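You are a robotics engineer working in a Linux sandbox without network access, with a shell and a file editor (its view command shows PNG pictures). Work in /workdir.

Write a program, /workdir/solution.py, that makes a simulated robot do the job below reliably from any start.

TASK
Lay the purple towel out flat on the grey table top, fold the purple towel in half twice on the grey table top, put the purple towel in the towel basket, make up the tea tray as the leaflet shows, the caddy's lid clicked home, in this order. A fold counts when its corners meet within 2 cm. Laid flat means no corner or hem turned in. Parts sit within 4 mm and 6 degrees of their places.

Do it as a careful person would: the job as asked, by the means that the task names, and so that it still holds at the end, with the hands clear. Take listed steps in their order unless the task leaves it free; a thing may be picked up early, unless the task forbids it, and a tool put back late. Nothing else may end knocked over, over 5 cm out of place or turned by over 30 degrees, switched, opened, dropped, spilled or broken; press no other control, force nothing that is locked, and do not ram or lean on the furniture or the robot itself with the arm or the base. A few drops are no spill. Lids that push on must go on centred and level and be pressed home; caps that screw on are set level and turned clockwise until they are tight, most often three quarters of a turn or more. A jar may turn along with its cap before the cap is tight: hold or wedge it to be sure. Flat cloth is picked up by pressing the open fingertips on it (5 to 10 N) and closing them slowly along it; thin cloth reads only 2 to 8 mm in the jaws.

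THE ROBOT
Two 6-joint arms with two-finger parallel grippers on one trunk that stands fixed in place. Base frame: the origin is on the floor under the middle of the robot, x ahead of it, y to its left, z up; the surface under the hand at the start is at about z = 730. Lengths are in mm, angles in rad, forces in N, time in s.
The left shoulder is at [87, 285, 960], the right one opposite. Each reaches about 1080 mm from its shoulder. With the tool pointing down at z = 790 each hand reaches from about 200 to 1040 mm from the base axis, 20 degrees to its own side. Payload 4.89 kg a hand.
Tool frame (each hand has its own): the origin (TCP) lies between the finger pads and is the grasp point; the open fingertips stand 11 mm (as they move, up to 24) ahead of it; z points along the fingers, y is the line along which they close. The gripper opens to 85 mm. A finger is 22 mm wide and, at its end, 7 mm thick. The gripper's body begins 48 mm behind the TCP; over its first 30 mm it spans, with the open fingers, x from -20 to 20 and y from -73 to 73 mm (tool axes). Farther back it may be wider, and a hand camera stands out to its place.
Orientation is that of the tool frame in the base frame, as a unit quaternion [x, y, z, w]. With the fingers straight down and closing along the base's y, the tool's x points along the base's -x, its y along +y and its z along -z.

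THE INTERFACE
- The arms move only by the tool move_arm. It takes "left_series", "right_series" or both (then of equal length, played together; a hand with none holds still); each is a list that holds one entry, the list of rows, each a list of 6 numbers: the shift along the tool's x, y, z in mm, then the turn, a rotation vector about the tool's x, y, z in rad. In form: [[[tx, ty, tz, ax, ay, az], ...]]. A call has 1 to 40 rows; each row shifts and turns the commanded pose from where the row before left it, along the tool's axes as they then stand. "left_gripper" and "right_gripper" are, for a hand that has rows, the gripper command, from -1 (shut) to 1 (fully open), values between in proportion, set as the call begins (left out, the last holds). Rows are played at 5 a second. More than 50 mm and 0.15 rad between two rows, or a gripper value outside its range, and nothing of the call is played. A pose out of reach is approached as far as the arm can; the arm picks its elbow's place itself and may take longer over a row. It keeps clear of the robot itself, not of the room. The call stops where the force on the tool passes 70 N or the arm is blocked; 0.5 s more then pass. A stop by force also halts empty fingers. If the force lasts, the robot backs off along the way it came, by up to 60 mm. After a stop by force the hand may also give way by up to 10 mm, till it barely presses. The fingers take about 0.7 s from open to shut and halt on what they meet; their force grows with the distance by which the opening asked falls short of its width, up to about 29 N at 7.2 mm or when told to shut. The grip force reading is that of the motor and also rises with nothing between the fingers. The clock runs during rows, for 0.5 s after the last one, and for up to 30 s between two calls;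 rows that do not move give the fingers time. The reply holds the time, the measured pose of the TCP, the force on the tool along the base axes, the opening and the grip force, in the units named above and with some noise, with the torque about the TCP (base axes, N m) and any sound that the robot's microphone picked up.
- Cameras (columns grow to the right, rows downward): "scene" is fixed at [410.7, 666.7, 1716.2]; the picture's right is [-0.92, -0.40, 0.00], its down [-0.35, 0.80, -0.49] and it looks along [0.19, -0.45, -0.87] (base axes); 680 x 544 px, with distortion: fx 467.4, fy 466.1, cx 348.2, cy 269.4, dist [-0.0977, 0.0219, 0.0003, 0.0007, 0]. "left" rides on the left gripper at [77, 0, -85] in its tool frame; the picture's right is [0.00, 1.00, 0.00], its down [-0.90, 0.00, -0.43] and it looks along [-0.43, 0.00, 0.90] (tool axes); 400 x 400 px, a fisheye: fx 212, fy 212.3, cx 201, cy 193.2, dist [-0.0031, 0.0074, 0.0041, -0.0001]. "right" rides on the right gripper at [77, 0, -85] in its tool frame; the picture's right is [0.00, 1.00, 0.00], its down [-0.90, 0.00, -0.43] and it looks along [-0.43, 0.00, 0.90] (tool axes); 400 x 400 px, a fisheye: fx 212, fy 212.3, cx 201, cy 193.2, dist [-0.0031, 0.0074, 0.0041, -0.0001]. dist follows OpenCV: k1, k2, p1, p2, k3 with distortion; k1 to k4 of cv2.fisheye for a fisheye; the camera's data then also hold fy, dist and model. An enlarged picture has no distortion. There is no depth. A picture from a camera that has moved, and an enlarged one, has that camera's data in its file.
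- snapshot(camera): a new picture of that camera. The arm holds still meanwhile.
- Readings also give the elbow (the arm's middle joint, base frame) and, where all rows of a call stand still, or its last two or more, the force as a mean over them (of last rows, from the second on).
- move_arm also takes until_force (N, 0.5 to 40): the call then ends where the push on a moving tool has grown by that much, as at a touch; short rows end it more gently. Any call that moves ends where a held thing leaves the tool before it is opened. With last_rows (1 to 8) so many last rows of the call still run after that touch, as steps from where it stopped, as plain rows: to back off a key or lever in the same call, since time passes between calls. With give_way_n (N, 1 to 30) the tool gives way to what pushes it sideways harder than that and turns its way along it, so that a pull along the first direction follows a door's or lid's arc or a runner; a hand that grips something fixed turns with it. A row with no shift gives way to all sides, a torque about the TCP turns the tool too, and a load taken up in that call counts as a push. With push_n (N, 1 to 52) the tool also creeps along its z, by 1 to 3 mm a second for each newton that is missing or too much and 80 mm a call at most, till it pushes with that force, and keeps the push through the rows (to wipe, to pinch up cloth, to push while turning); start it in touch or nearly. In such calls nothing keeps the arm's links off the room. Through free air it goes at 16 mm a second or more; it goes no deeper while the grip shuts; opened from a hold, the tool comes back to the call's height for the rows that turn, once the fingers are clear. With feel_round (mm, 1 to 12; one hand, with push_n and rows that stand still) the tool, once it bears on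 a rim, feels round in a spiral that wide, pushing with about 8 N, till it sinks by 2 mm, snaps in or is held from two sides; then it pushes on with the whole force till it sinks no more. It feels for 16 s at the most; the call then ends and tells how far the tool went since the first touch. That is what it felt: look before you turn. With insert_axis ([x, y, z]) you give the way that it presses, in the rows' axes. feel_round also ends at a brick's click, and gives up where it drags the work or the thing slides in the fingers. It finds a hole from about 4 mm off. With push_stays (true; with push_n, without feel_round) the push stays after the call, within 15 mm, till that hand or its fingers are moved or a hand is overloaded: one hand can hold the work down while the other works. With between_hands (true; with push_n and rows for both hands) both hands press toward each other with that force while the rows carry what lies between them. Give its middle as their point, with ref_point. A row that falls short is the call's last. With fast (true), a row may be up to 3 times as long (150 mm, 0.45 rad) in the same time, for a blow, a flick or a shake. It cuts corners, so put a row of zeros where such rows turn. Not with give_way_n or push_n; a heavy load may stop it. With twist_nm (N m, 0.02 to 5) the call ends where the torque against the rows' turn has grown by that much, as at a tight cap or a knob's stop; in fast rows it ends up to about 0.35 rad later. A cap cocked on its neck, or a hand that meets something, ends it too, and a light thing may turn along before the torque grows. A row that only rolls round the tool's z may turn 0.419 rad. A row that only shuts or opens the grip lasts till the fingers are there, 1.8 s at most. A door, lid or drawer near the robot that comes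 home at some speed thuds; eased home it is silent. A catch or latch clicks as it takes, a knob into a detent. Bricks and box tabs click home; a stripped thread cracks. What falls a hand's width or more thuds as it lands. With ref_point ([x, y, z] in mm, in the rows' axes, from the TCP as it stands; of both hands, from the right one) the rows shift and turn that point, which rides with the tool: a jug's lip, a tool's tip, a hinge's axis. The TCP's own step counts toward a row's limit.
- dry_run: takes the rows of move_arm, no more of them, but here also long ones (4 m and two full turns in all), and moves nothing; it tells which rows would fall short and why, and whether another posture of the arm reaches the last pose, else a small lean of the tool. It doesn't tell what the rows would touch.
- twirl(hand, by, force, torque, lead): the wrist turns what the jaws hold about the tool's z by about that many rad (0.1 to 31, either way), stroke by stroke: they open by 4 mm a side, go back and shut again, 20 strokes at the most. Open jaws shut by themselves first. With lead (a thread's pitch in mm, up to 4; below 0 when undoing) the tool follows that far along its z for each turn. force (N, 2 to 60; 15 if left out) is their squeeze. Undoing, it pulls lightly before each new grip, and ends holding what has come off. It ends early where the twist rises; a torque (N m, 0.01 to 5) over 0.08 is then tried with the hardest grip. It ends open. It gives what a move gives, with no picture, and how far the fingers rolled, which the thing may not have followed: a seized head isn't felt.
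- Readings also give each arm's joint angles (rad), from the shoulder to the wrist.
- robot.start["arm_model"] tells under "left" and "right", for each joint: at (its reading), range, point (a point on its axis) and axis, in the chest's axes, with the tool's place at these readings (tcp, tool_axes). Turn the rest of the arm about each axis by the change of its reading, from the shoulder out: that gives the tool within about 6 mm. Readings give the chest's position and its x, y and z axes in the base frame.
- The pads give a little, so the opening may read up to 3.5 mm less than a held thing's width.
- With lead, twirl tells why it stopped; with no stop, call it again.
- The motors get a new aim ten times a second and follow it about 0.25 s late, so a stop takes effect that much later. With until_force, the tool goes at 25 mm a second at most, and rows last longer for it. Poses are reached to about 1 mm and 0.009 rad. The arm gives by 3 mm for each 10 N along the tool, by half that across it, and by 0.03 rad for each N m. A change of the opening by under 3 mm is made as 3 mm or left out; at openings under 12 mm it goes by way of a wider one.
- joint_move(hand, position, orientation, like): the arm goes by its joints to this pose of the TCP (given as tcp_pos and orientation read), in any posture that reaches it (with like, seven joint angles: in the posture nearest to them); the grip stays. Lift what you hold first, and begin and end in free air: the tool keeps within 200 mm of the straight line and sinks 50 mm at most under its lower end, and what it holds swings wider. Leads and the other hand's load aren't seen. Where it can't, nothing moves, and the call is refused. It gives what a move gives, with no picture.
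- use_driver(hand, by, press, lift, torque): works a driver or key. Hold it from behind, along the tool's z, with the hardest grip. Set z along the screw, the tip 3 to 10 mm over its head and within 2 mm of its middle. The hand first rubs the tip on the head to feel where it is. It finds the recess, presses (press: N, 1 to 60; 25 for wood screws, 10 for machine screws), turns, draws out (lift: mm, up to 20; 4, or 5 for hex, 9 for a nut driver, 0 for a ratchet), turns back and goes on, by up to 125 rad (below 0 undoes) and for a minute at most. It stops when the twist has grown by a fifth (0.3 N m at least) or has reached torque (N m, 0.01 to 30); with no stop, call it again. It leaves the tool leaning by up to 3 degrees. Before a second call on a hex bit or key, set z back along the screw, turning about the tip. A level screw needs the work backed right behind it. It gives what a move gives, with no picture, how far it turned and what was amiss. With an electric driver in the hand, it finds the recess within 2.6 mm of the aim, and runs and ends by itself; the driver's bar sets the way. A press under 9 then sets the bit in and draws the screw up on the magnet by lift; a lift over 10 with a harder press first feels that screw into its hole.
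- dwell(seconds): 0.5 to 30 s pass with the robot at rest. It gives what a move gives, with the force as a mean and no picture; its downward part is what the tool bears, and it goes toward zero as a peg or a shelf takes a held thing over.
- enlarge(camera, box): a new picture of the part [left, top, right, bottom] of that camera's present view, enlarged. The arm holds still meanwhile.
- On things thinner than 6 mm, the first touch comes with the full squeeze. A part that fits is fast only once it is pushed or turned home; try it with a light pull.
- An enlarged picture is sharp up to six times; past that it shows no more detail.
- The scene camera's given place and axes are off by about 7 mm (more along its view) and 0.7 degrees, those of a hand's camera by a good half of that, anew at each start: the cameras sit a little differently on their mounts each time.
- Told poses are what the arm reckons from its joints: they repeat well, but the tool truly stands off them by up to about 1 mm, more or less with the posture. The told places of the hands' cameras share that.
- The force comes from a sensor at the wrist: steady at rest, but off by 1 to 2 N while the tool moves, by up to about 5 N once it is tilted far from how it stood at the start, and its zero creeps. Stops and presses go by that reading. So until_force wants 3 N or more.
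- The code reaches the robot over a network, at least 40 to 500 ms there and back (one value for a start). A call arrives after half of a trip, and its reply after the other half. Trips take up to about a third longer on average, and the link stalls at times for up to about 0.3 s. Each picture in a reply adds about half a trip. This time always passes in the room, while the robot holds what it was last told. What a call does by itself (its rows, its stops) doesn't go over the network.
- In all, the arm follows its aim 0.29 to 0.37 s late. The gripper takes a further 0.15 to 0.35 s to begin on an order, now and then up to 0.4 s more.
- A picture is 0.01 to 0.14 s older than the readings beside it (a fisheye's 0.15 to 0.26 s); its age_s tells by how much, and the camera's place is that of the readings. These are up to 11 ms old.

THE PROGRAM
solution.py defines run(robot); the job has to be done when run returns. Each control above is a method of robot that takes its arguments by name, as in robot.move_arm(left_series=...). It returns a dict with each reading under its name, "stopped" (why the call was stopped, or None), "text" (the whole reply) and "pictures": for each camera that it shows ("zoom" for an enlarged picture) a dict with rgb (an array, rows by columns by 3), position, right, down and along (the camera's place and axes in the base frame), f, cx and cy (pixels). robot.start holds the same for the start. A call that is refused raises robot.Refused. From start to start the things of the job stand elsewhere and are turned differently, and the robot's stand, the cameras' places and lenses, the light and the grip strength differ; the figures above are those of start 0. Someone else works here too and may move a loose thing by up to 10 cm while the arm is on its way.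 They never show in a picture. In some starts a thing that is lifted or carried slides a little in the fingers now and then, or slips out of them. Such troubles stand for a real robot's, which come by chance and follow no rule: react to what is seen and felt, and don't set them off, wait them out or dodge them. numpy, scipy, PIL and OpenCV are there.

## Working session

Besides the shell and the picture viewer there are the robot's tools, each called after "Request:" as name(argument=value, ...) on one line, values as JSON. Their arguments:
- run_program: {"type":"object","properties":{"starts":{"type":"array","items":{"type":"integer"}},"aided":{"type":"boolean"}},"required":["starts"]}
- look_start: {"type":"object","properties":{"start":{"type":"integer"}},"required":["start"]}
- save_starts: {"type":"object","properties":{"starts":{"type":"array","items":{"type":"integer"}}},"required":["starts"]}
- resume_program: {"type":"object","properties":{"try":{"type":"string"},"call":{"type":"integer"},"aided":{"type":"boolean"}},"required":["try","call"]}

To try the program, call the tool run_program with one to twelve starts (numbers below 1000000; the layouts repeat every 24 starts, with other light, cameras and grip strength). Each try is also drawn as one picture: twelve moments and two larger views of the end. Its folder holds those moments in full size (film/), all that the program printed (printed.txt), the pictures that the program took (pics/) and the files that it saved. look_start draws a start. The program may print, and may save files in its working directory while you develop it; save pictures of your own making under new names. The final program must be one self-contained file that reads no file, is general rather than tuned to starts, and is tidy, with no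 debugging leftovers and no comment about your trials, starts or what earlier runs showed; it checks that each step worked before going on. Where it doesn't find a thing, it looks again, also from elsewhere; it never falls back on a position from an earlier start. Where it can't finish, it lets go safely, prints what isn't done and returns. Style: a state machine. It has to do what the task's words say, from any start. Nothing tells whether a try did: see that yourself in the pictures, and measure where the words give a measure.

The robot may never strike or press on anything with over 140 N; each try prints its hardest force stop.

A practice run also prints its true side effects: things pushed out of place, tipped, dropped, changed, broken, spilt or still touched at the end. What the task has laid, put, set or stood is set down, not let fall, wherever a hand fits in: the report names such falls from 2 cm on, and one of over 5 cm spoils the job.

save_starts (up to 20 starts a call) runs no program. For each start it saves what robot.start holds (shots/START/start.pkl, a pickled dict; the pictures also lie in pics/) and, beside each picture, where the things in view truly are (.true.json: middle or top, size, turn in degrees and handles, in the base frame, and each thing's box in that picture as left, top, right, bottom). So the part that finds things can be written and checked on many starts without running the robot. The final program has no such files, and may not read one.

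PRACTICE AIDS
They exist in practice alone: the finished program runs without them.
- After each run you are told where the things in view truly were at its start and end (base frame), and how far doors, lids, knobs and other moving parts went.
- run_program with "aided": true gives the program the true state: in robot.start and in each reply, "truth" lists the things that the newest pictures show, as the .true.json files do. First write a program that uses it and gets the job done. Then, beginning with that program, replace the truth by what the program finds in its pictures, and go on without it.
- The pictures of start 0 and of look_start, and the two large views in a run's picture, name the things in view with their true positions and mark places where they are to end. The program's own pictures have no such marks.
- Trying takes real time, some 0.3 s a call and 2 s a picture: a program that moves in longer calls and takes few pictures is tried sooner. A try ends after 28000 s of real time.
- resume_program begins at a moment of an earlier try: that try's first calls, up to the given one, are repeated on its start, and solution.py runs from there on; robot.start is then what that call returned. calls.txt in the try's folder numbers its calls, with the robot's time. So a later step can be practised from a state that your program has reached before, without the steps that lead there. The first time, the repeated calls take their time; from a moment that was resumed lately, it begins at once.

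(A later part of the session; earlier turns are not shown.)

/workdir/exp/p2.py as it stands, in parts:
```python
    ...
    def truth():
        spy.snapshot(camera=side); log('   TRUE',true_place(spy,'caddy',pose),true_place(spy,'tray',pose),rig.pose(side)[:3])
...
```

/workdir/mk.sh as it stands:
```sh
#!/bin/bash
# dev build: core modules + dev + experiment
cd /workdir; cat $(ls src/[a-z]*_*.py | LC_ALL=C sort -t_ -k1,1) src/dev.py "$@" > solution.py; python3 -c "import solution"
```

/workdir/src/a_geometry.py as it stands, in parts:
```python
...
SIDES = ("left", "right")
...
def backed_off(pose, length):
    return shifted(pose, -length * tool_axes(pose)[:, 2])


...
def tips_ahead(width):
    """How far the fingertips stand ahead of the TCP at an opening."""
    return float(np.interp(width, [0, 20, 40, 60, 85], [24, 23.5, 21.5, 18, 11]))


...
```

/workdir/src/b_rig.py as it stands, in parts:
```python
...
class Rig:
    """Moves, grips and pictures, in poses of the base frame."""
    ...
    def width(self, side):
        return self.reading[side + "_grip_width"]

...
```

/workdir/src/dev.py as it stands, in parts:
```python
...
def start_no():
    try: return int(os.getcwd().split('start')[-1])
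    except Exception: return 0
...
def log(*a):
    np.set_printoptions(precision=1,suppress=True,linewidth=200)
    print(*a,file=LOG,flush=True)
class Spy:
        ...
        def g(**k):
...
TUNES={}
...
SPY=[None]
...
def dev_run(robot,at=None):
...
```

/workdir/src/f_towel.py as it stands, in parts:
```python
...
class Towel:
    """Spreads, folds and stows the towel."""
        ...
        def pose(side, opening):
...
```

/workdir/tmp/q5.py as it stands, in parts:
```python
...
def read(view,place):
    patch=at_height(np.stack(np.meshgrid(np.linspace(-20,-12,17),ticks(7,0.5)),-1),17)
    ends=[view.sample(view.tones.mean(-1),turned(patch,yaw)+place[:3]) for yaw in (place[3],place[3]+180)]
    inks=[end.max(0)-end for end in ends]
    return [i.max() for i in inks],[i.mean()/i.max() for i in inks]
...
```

```bash
cd /workdir && sed -n '/=== fold_first/,/=== turn_pad/p' runs/069_start217/log.txt | cut -c1-210; cat > tmp/fa.py <<'E'
"""fold landing analysis"""
import re,glob,sys,numpy as np
np.set_printoptions(precision=0,suppress=True,linewidth=220)
def turned(p,a): c,s=np.cos(np.radians(a)),np.sin(np.radians(a)); return p@np.array([[c,s],[-s,c]])
def ang(v): return np.degrees(np.arctan2(v[1],v[0]))
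R={1:[],2:[]}
for d in sorted(sum((glob.glob('/workdir/runs/'+p) for p in sys.argv[1:]),[])):
    L=open(d+'/log.txt').read().split('\n'); state=None; order=None; sil=None; prev=None; moves=[]
    for l in L:
        if l.startswith('==='): state=l.split()[1]; moves=[]; tight=0
        if 'tightened' in l: tight+=1
        m=re.match(r'   #(\d+) \S+ ([lr]) (\[.*?\]) F(\[.*?\]) w(\S+) g(\S+)',l)
        if m: moves.append((m[2],np.array(eval(m[3])),float(m[5]),float(m[6])))
        m=re.match(r'  \* tidy\? \d (\[\[.*?\]\])',l)
        if m: sil=np.array(eval(m[1]))
        m=re.match(r'TOWEL folds (\d) (\w+) spread \d+ (\[\[.*?\]\])',l)
        if not m: continue
        k=np.array(eval(m[3]),float); f=int(m[1])
        if f==0 and m[2]=='ok': order=[np.argmax(k[:,:2]@v) for v in ((-1,1),(-1,-1),(1,-1),(1,1))]
        if order is None: continue
        k=k[order]
        if m[2]=='ok' and state in('fold_first','fold_second'):
            k0,s0=prev; a=ang(s0[0]-s0[1])-90; T=lambda p: turned(p[...,:2],-a)
            last={s:[x for x in moves if x[0]==s and x[2]<14 and x[3]>5][-1] for s in 'lr'}
            ws=[(last[s][2],last[s][3]) for s in 'lr']
            if f==1:
                R[1].append(f"{d[-11:]} meas-true {T(s0-k0[:,:2]).ravel()} zfar {k0[[3,2],2]-730} | near moved {T(k[:2]-k0[:2]).ravel()} | FL,FR rel meas near {T(k[[3,2],:2]-s0[:2]).ravel()} z {k[[3,2],2]-730} {ws} t{tight}")
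            else:
                R[2].append(f"{d[-11:]} meas-true L {T(s0[0]-k0[[0,3],:2]).ravel()} R {T(s0[1]-k0[[1,2],:2]).ravel()} | left moved {T(k[[0,3]]-k0[[0,3]]).ravel()} | NR,FR rel meas {T(k[[1,2],:2]-s0[0]).ravel()} z {k[[1,2],2]-730} {ws} t{tight}")
        prev=(k,sil)
for f in R: print('\n'.join(R[f]))
E
cd tmp; python3 fa.py '069_*'
```

```text
=== fold_first call 180 real 449
  * aside 7.78 [   0.  -315.4 -310.    -1.7] [   0.  -318.  -312.    -1.5]
   #181 428.0 l [823.8, 160.4, 822.2, -90.0, -0.1, -4.6] F[0.4, 0.4, 1.1] w40.3 g0.1 j-81   
   #181 428.0 r [821.1, -110.2, 820.4, 89.5, -0.1, 4.9] F[0.4, -0.7, 0.1] w40.3 g0.1 j-77   
   #182 429.4 l [823.9, 160.5, 756.4, -89.9, -0.1, -4.8] F[0.6, 0.2, 0.7] w40.3 g0.0 j-81   
   #182 429.4 r [821.9, -111.3, 754.6, 89.5, -0.0, 5.0] F[0.3, -0.8, 0.5] w40.3 g0.3 j-77   
   #183 431.1 l [824.3, 160.8, 754.3, -90.0, -0.2, -4.4] F[-1.1, 0.8, 7.7] w40.8 g0.7 j-81 {'push_n': 8}  
   #183 431.1 r [821.7, -111.3, 754.1, 89.4, -0.0, 4.7] F[-0.1, -1.2, 8.5] w40.8 g1.6 j-77 {'push_n': 8}  
   #184 432.7 l [819.0, 161.2, 755.5, -90.3, -0.2, -6.2] F[3.4, 1.0, 7.9] w24.8 g0.9 j-81 {'push_n': 8}  
   #184 432.7 r [817.2, -111.2, 755.3, 89.4, -0.0, 6.3] F[4.5, -1.8, 8.3] w24.3 g1.5 j-77 {'push_n': 8}  
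   #185 434.4 l [815.3, 161.3, 756.1, -90.2, -0.1, -9.9] F[1.8, 0.8, 7.8] w15.2 g1.2 j-82 {'push_n': 8}  
   #185 434.4 r [812.9, -111.0, 755.9, 89.3, -0.1, 9.5] F[5.1, -0.6, 7.9] w15.7 g3.2 j-77 {'push_n': 8}  
   #186 436.5 l [815.4, 160.7, 755.0, -90.2, -0.1, -20.0] F[2.0, -1.0, 7.8] w2.9 g36.1 j-82 {'push_n': 8}  
   #186 436.5 r [812.3, -110.5, 754.8, 89.6, -0.1, 20.2] F[1.4, 0.5, 7.2] w3.5 g35.8 j-79 {'push_n': 8}  
   #187 439.9 l [557.4, 169.4, 767.7, -90.1, 0.1, -0.4] F[0.5, 0.0, 0.6] w2.9 g36.2 j-77   
   #187 439.9 r [569.3, -101.6, 767.9, 89.6, 0.2, 0.5] F[0.5, 1.0, 1.1] w3.2 g36.0 j-71   
   #188 442.0 l [557.3, 169.3, 767.7, -90.1, 0.1, -0.4] F[0.7, 0.5, 0.4] w29.6 g0.0 j-77   
   #188 442.0 r [569.1, -101.8, 767.7, 89.6, 0.2, 0.5] F[0.3, -0.2, 0.1] w30.4 g0.2 j-71   
   #189 443.6 l [555.9, 169.4, 845.5, -90.1, 0.2, -0.3] F[0.2, -0.2, 0.0] w29.6 g0.0 j-77   
   #189 443.6 r [568.5, -102.1, 845.7, 89.6, 0.2, 0.5] F[-0.1, -0.4, -1.4] w30.4 g0.1 j-71   
   #190 447.3 r [370.2, -380.0, 1017.8, -0.2, -0.3, 0.2] F[-0.1, -0.3, -1.3] w30.4 g0.0 j-18   
   #191 451.3 l [665.2, 24.5, 1065.6, 0.1, -5.3, 0.0] F[0.2, 0.4, 0.4] w85.1 g0.1 j22   
   #192 enlarge {'camera': 'left', 'box': [96, 13, 306, 223]}
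  * tidy? 1 [[527.0, 195.0], [507.0, -131.0], [668.0, -135.0], [680.0, 184.0]] [326.6 160.2 319.4 153.6] [ -2.7 -11.8  -0.2  -3.2] 1.0 0.17
TOWEL folds 1 ok spread 328 [[528, 194, 737], [510, -120, 736], [523, -134, 736], [526, 181, 733]] 0.52 746.0
=== fold_second call 192 real 485
   #193 455.7 l [368.9, 519.5, 1018.5, -0.1, -0.2, -0.0] F[0.2, -0.1, -0.1] w85.1 g0.1 j-42   
   #194 458.7 r [532.7, -121.9, 823.0, -2.6, -0.1, 8.9] F[-0.1, -0.5, -0.6] w44.5 g0.0 j17   
   #195 460.1 r [531.5, -122.8, 757.0, -2.6, -0.1, 8.9] F[0.2, 0.1, 0.1] w44.5 g0.0 j17   
   #196 461.8 r [532.3, -121.8, 755.6, -2.6, 0.0, 8.7] F[-1.7, -0.9, 7.9] w44.8 g1.2 j17 {'push_n': 8}  
   #197 463.4 r [532.9, -117.6, 756.9, -2.8, 0.0, 12.4] F[-1.7, -4.3, 7.8] w29.1 g2.1 j17 {'push_n': 8}  
   #198 465.1 r [533.0, -114.0, 757.0, -3.0, -0.3, 19.5] F[-1.7, -3.1, 5.7] w15.7 g0.9 j14 {'push_n': 8}  
   #199 466.7 r [534.5, -109.0, 758.8, -2.8, 0.1, 20.9] F[1.8, -0.7, 9.3] w6.4 g26.6 j14 {'push_n': 8}  
   #200 468.6 r [522.2, -99.5, 762.1, -2.6, 24.7, 0.2] F[0.4, 1.6, 4.9] w6.4 g26.1 j26   
   #201 473.4 l [645.5, -123.1, 822.2, -2.9, -0.2, 8.9] F[0.5, 0.5, 0.2] w44.5 g0.1 j33   
   #202 474.8 l [645.2, -123.0, 756.8, -2.9, -0.2, 8.9] F[0.9, 0.6, 1.3] w44.5 g0.8 j33   
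   #203 476.5 l [645.1, -123.1, 755.5, -2.8, 0.0, 8.6] F[0.3, 0.3, 7.9] w44.8 g1.1 j33 {'push_n': 8}  
   #204 478.1 l [645.2, -119.6, 757.2, -2.9, 0.2, 12.2] F[0.8, -3.5, 8.0] w29.1 g1.3 j34 {'push_n': 8}  
   #205 480.4 l [645.6, -115.8, 757.3, -2.7, -0.1, 19.4] F[0.5, -2.0, 6.9] w16.3 g3.2 j36 {'push_n': 8}  
   #206 482.8 l [645.6, -110.9, 756.2, -2.7, -0.3, 20.7] F[0.3, -0.6, 6.6] w8.3 g25.1 j37 {'push_n': 8}  
   #207 486.2 l [661.9, 140.7, 776.9, -2.7, 0.2, -0.3] F[0.2, 0.1, 0.6] w8.0 g23.7 j10   
   #207 486.2 r [542.4, 148.1, 773.2, -2.6, 24.9, -0.2] F[-0.9, -1.4, 2.3] w6.4 g25.5 j45   
   #208 488.1 l [661.8, 140.6, 777.0, -2.7, 0.2, -0.3] F[0.1, 0.1, 0.7] w30.1 g0.2 j10   
   #208 488.1 r [542.7, 147.4, 772.3, -2.7, 24.9, -0.2] F[-0.9, 0.2, 0.0] w30.1 g0.0 j45   
   #209 489.5 l [661.9, 141.6, 824.2, -2.7, 0.4, -0.3] F[-0.3, 0.3, 0.0] w30.1 g0.0 j10   
   #209 489.5 r [543.0, 147.3, 821.7, -2.6, 24.9, -0.2] F[-0.3, 0.0, -1.6] w30.4 g0.0 j45   
   #210 491.5 l [661.7, 142.6, 890.8, -2.7, 0.6, -0.7] F[-0.2, -0.1, 0.0] w30.1 g0.1 j10   
   #210 491.5 r [544.2, -73.4, 830.7, -2.6, 24.8, -0.1] F[-0.7, -0.4, -1.5] w30.4 g0.1 j28   
   #211 494.8 r [371.5, -380.6, 1020.0, -0.1, -0.3, -0.1] F[0.6, -0.7, -1.2] w30.4 g0.0 j-18   
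   #212 497.4 l [667.9, 111.4, 1065.6, -0.1, -4.9, -0.3] F[-0.3, 0.4, 0.6] w85.1 g0.1 j15   
   #213 enlarge {'camera': 'left', 'box': [96, 12, 306, 222]}
  * tidy? 2 [[525.0, 190.0], [519.0, 28.0], [675.0, 22.0], [682.0, 179.0]] [162.1 156.1 156.6 157.5] [-2.6 -1.1 -2.9 -2.1] 1.0 0.23
TOWEL folds 2 ok spread 17 [[525, 184, 736], [526, 188, 746], [534, 180, 757], [523, 171, 733]] 0.26 761.0
=== turn_pad call 213 real 554
69_start217 meas-true [-3.  3. -3. -1.  0. -1.  3.  1.] zfar [14.  9.] | near moved [2. 1. 5. 0.] | FL,FR rel meas near [ 7. 11. -5. 15.] z [7. 6.] [(2.9, 36.2), (3.2, 36.0)] t0
69_start218 meas-true [-2.  4. -2. -2.  2. -3.  5. -1.] zfar [12.  8.] | near moved [ 3. -3. 10. -3.] | FL,FR rel meas near [11.  4.  2. 12.] z [9. 9.] [(2.9, 22.5), (4.0, 22.4)] t1
69_start219 meas-true [-4.  3. -3. -1. -1. -1.  2.  1.] zfar [13.  9.] | near moved [ 2.  0.  5. -1.] | FL,FR rel meas near [ 8.  6. -7. 15.] z [9. 4.] [(2.9, 28.0), (3.1, 28.0)] t1
69_start219 meas-true [-2.  2. -2.  2. -1.  0. -2.  4.] zfar [5. 6.] | near moved [ 1. -0.  3. -1.] | FL,FR rel meas near [6. 5. 3. 8.] z [15.  9.] [(4.4, 28.0), (6.0, 5.3)] t0
69_start220 meas-true [-2.  2. -1. -1.  1. -1.  0.  3.] zfar [9. 9.] | near moved [2. 2. 7. 1.] | FL,FR rel meas near [ 3.  5.  3. 17.] z [12.  7.] [(4.4, 17.8), (3.2, 29.5)] t0
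69_start221 meas-true [-4.  3. -2.  1. -2. -1.  4.  0.] zfar [13.  9.] | near moved [5. 2. 2. 2.] | FL,FR rel meas near [ 8.  3. -2.  8.] z [9. 9.] [(2.8, 41.6), (4.0, 8.0)] t0
69_start222 meas-true [-4.  1. -4. -1.  1. -2.  1.  1.] zfar [13.  9.] | near moved [ 3. -3.  7. -2.] | FL,FR rel meas near [15.  5. 11. 10.] z [ 9. 11.] [(4.0, 6.3), (3.3, 35.2)] t2
69_start223 meas-true [-4.  2. -2. -1.  1. -4.  4.  0.] zfar [13.  9.] | near moved [ 1. -4. 18. -4.] | FL,FR rel meas near [ 9.  5. 15. 10.] z [ 9. 10.] [(4.0, 6.6), (3.6, 38.4)] t1
69_start223 meas-true [-3.  1. -4. -2.  1. -1.  1. -1.] zfar [10.  7.] | near moved [-3. -3. 13. -2.] | FL,FR rel meas near [13.  3. 27. 11.] z [11.  9.] [(4.0, 5.7), (3.6, 9.7)] t2
69_start224 meas-true [-1.  3. -3. -2.  2. -3.  5.  1.] zfar [13.  9.] | near moved [ 3. -3. 10. -3.] | FL,FR rel meas near [ 7.  6.  3. 14.] z [9. 9.] [(2.7, 37.0), (3.6, 37.4)] t0
69_start225 meas-true [-3.  4. -1. -1.  1. -1.  4.  2.] zfar [13.  9.] | near moved [  5.   2. -16.   4.] | FL,FR rel meas near [  8.   3. -18.  16.] z [ 9. 10.] [(4.4, 5.8), (2.8, 42.2)] t1
69_start226 meas-true [-1.  1. -3. -0. -1. -4. -0.  2.] zfar [4. 3.] | near moved [4. 1. 4. 1.] | FL,FR rel meas near [ 9.  8. -0. 13.] z [16.  9.] [(4.3, 25.6), (4.3, 25.9)] t1
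69_start226 meas-true [-1.  1.  0.  3.  0.  1.  0.  0.] zfar [8. 6.] | near moved [ 1. -3.  4. -3.] | FL,FR rel meas near [ 8.  7. -4.  8.] z [10. 13.] [(2.9, 25.2), (4.3, 25.8)] t0
69_start227 meas-true [-2.  1. -3.  2. -3. -1. -1.  2.] zfar [3. 3.] | near moved [ 2. -1.  0.  1.] | FL,FR rel meas near [ 5.  6. -4. 11.] z [18. 16.] [(4.4, 34.4), (4.4, 35.1)] t1
69_start228 meas-true [-4.  5. -3. -2.  1. -2.  4. -1.] zfar [13.  9.] | near moved [-1. -3. 12. -4.] | FL,FR rel meas near [-7. -2. -1.  9.] z [4. 5.] [(5.3, 7.2), (3.6, 29.7)] t2
69_start217 meas-true L [ 0. 14. -1.  1.] R [-16.   2.  -2. -11.] | left moved [ -2. -10.  -2. -10.] | NR,FR rel meas [  8. -15.  -1.  -7.] z [27. 16.] [(8.0, 23.7), (6.4, 25.5)] t0
69_start219 meas-true L [ 0. 15. -1.  6.] R [-16.   2.  -0. -12.] | left moved [  2. -11.   2. -10.] | NR,FR rel meas [ 16. -13.  -3.  -9.] z [29. 16.] [(6.8, 23.7), (6.5, 23.3)] t0
69_start219 meas-true L [-1. 11. -4.  4.] R [-2.  4. -0. -7.] | left moved [ -2. -12.  -3. -11.] | NR,FR rel meas [  3. -14.   1.  -1.] z [28. 12.] [(8.1, 24.8), (6.5, 18.9)] t0
69_start220 meas-true L [-2.  9. -1.  4.] R [ -6.   2.  -1. -13.] | left moved [ 1. -2.  2. -1.] | NR,FR rel meas [ 15. -20.  10.   5.] z [23. 16.] [(7.1, 9.3), (3.7, 28.5)] t0
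69_start221 meas-true L [-5.  5. -4.  1.] R [-7.  3. -1. -4.] | left moved [-1. -4. -1. -4.] | NR,FR rel meas [ 11. -19.   1.  -2.] z [31. 18.] [(4.0, 38.6), (6.0, 34.5)] t0
69_start222 meas-true L [ 0.  7. -8. -2.] R [ -3.   0.  -3. -11.] | left moved [-1. -9. -2. -9.] | NR,FR rel meas [  5. -16.   3.  -7.] z [29. 15.] [(4.3, 34.6), (5.9, 27.2)] t1
69_start223 meas-true L [ -0.   7. -14.   1.] R [ -3.   0. -13. -11.] | left moved [ 2. -7.  3. -7.] | NR,FR rel meas [  2. -15.  15.  -7.] z [18. 14.] [(5.0, 39.1), (6.3, 32.3)] t0
69_start224 meas-true L [ 1. 14. -2.  2.] R [-10.   2.   0. -13.] | left moved [  1. -10.   2. -11.] | NR,FR rel meas [  9. -17.  -1.  -9.] z [27. 16.] [(6.3, 29.0), (6.0, 29.4)] t0
69_start225 meas-true L [-4.  7. -3.  2.] R [-4.  2. -0. -9.] | left moved [  0. -13.  -1. -12.] | NR,FR rel meas [  2. -26.  -2. -18.] z [30. 17.] [(3.9, 42.8), (6.0, 30.7)] t0
69_start226 meas-true L [ 2. 11. -4. -0.] R [ -9.   3.  -1. -11.] | left moved [-2. -9. -3. -9.] | NR,FR rel meas [  6. -18.   0.  -9.] z [36. 12.] [(6.7, 21.2), (6.7, 18.6)] t0
69_start227 meas-true L [-4.  9. -5.  1.] R [ -9.   2.  -2. -10.] | left moved [ 0. -5. -4. -4.] | NR,FR rel meas [  8. -13.   3.  -2.] z [25. 14.] [(6.8, 10.0), (6.5, 22.1)] t0
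69_start228 meas-true L [-13.   6.  -3.   0.] R [-17.   0.  -1. -11.] | left moved [ 2. -6.  2. -7.] | NR,FR rel meas [ 23. -14.   4.  -8.] z [28. 17.] [(5.3, 19.5), (6.0, 24.5)] t0
```

```bash
cd /workdir && cat > exp/pk.py <<'E'
def PEEKS(label):
    spy=SPY[0]; spy.snapshot(camera='scene'); t=spy.truth['purple towel'][0]; rig=SPY[1].rig
    tips={s:np.round(backed_off(rig.pose(s),-tips_ahead(0))[:3],1).tolist() for s in SIDES}
    log('PEEK',json.dumps([label,t['own_corners'],tips,[rig.width(s) for s in SIDES]]))
def instrument():
    pinch,let_go,lift_off=Towel.pinch_hems,Towel.let_go,Towel.lift_off
    st=lambda: sys._getframe(2).f_code.co_name
    def p(s,*a,**k):
        w=st(); pinch(s,*a,**k)
        if w!='spread': PEEKS('pinched')
    def l(s,*a,**k):
        if st()=='flip': PEEKS('landed')
        let_go(s,*a,**k)
    def o(s,*a,**k):
        if st()=='stow' or sys._getframe(2).f_code.co_name=='flip': PEEKS('opened')
        lift_off(s,*a,**k)
    Towel.pinch_hems,Towel.let_go,Towel.lift_off=p,l,o
    grip=Rig.grip
    def g(s,*a,**k):
        if st()=='stow': PEEKS('landed')
        grip(s,*a,**k)
    Rig.grip=g
E
cat > exp/b70.py <<'E'
def run(robot):
    n=start_no(); i=n%12
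    TUNES.update(surveys=5,skip=5,calls=800,only='towel',f1l=41,f1r=63,f2=48)
    instrument()
    log('TUNES',TUNES)
    dev_run(robot)
E
./mk.sh exp/pk.py exp/b70.py && grep -n "sweet\|outer lid\|teapot" runs/069_start217/log.txt | grep -v "#" | cut -c1-150 | sed -n 1,60p
```

```text
94:  * park teapot lid [862.8   0.3 730.    0. ] left [862.7   0.3 774.7 345.   15.    0. ] [671. 529. 730.  40.]
107:  * set down teapot lid 2.6
129:  * park sweet [ 815.2 -175.8  730.   -12.3] right [ 815.2 -175.8  762.5  -12.3    0.     0. ] [ 831.  -251.   730.   -12.3]
143:  * set down sweet -0.4
333:  * seat teapot [901.3 278.8 730.  130. ] left [905.3 301.3 797.1 -10.    0.   28. ] [ 682.3  339.5  738.  -172.2]
351:  * seated teapot -4.66
358:PART teapot true off [-0.6  0.5] z 738.0 yaw -5.0 tilt 0.0 tray err [ 1.1 -0.1]
359:  * check teapot [-0.8  0.3] 5.1
361:  * park teapot [684.4 335.2 738.  182. ] left [683.2 312.4 805.1 357.    0.  -28. ] [691.  89. 730. 182.]
375:  * set down teapot 0.78
379:  * seat teapot [691.  89. 730. 182.] left [689.8  66.2 797.1 357.    0.  -28. ] [ 685.2  334.9  738.  -172.9]
397:  * seated teapot 0.95
404:PART teapot true off [-0.3  0.7] z 738.0 yaw 1.0 tilt 0.0 tray err [0.3 0. ]
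405:  * check teapot [-0.6  0.4] 0.55
418:  * socket teapot [-0.4  0.4]
432:  * seat teapot lid [671. 529. 730.  40.] left [671.  529.  772.6 385.    0.    0. ] [685.2 337.  793.   20. ]
447:  * seated teapot lid -0.3
454:PART teapot lid true off [-0.3  1.4] z 793.0 yaw -134.0 tilt 0.0 tray err [ 0.3 -0.8]
455:  * check teapot lid [-0.2  0.5] 0.0
571:  * relay outer lid [ 560. -445.  730.    0.] right [ 560.  -445.   763.6  345.     0.     0. ] [691. -71. 730.  30.]
576:  * SECOND LOOK outer lid None
580:  * TROUBLE assemble the outer lid is not where it was 
613:  * relay outer lid [ 529.1 -351.4  730.     0. ] right [ 529.1 -351.4  763.6   45.     0.     0. ] [ 551. -171.  730.  330.]
627:  * set down outer lid 0.3
632:  * seat outer lid [ 551. -171.  730.  330.] left [ 551.  -171.   763.6  675.     0.     0. ] [577.7 302.7 788.   20. ]
648:  * seated outer lid 13.4
676:  * set down outer lid 0.9
681:  * seat outer lid [ 550.2 -171.   730.   330. ] left [ 550.2 -171.   763.6  675.     0.     0. ] [577.7 302.7 788.   20. ]
696:  * seated outer lid 1.2
705:PART outer lid true off [ 1.4 -0.3] z 788.0 yaw 76.0 tilt 0.0 tray err [ 0.5 -0. ]
706:  * check outer lid [0.7 1.3] 0.0
758:  * relay sweet [ 829.7 -252.4  730.   -12.6] right [ 829.7 -252.4  762.5  -12.6    0.     0. ] [ 631.  -111.   730.   -12.6]
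772:  * set down sweet -0.3
777:  * seat sweet [ 631.  -111.   730.   -12.6] left [ 609.5 -106.2  762.5  167.4    0.     0. ] [ 691.2  420.6  738.  -172.5]
795:  * seated sweet 9.3
803:  * set down sweet 1.5
808:  * seat sweet [ 629.6 -109.8  730.   -12.6] left [ 608.1 -105.   762.5  167.4    0.     0. ] [ 691.2  420.6  738.  -172.5]
825:  * seated sweet 0.7
832:PART sweet true off [ 1.8 -0.1] z 738.0 yaw 0.0 tilt 0.0 tray err [0.5 0.2]
833:  * check sweet [1.7 0.1] 0.3
839:PART teapot lid true off [0.7 0.4] z 793.0 yaw -134.0 tilt 0.0 tray err [0.5 0.3]
840:  * check teapot lid [0.2 0.7] 0.0
842:PART outer lid true off [ 1.4 -0.3] z 788.0 yaw 76.0 tilt 0.0 tray err [0.5 0.3]
843:  * check outer lid [0.8 1.5] 0.0
851:PART sweet true off [ 1.8 -0.1] z 738.0 yaw 0.0 tilt 0.0 tray err [0.5 0.3]
852:  * check sweet [1.5 0.2] 0.3
```

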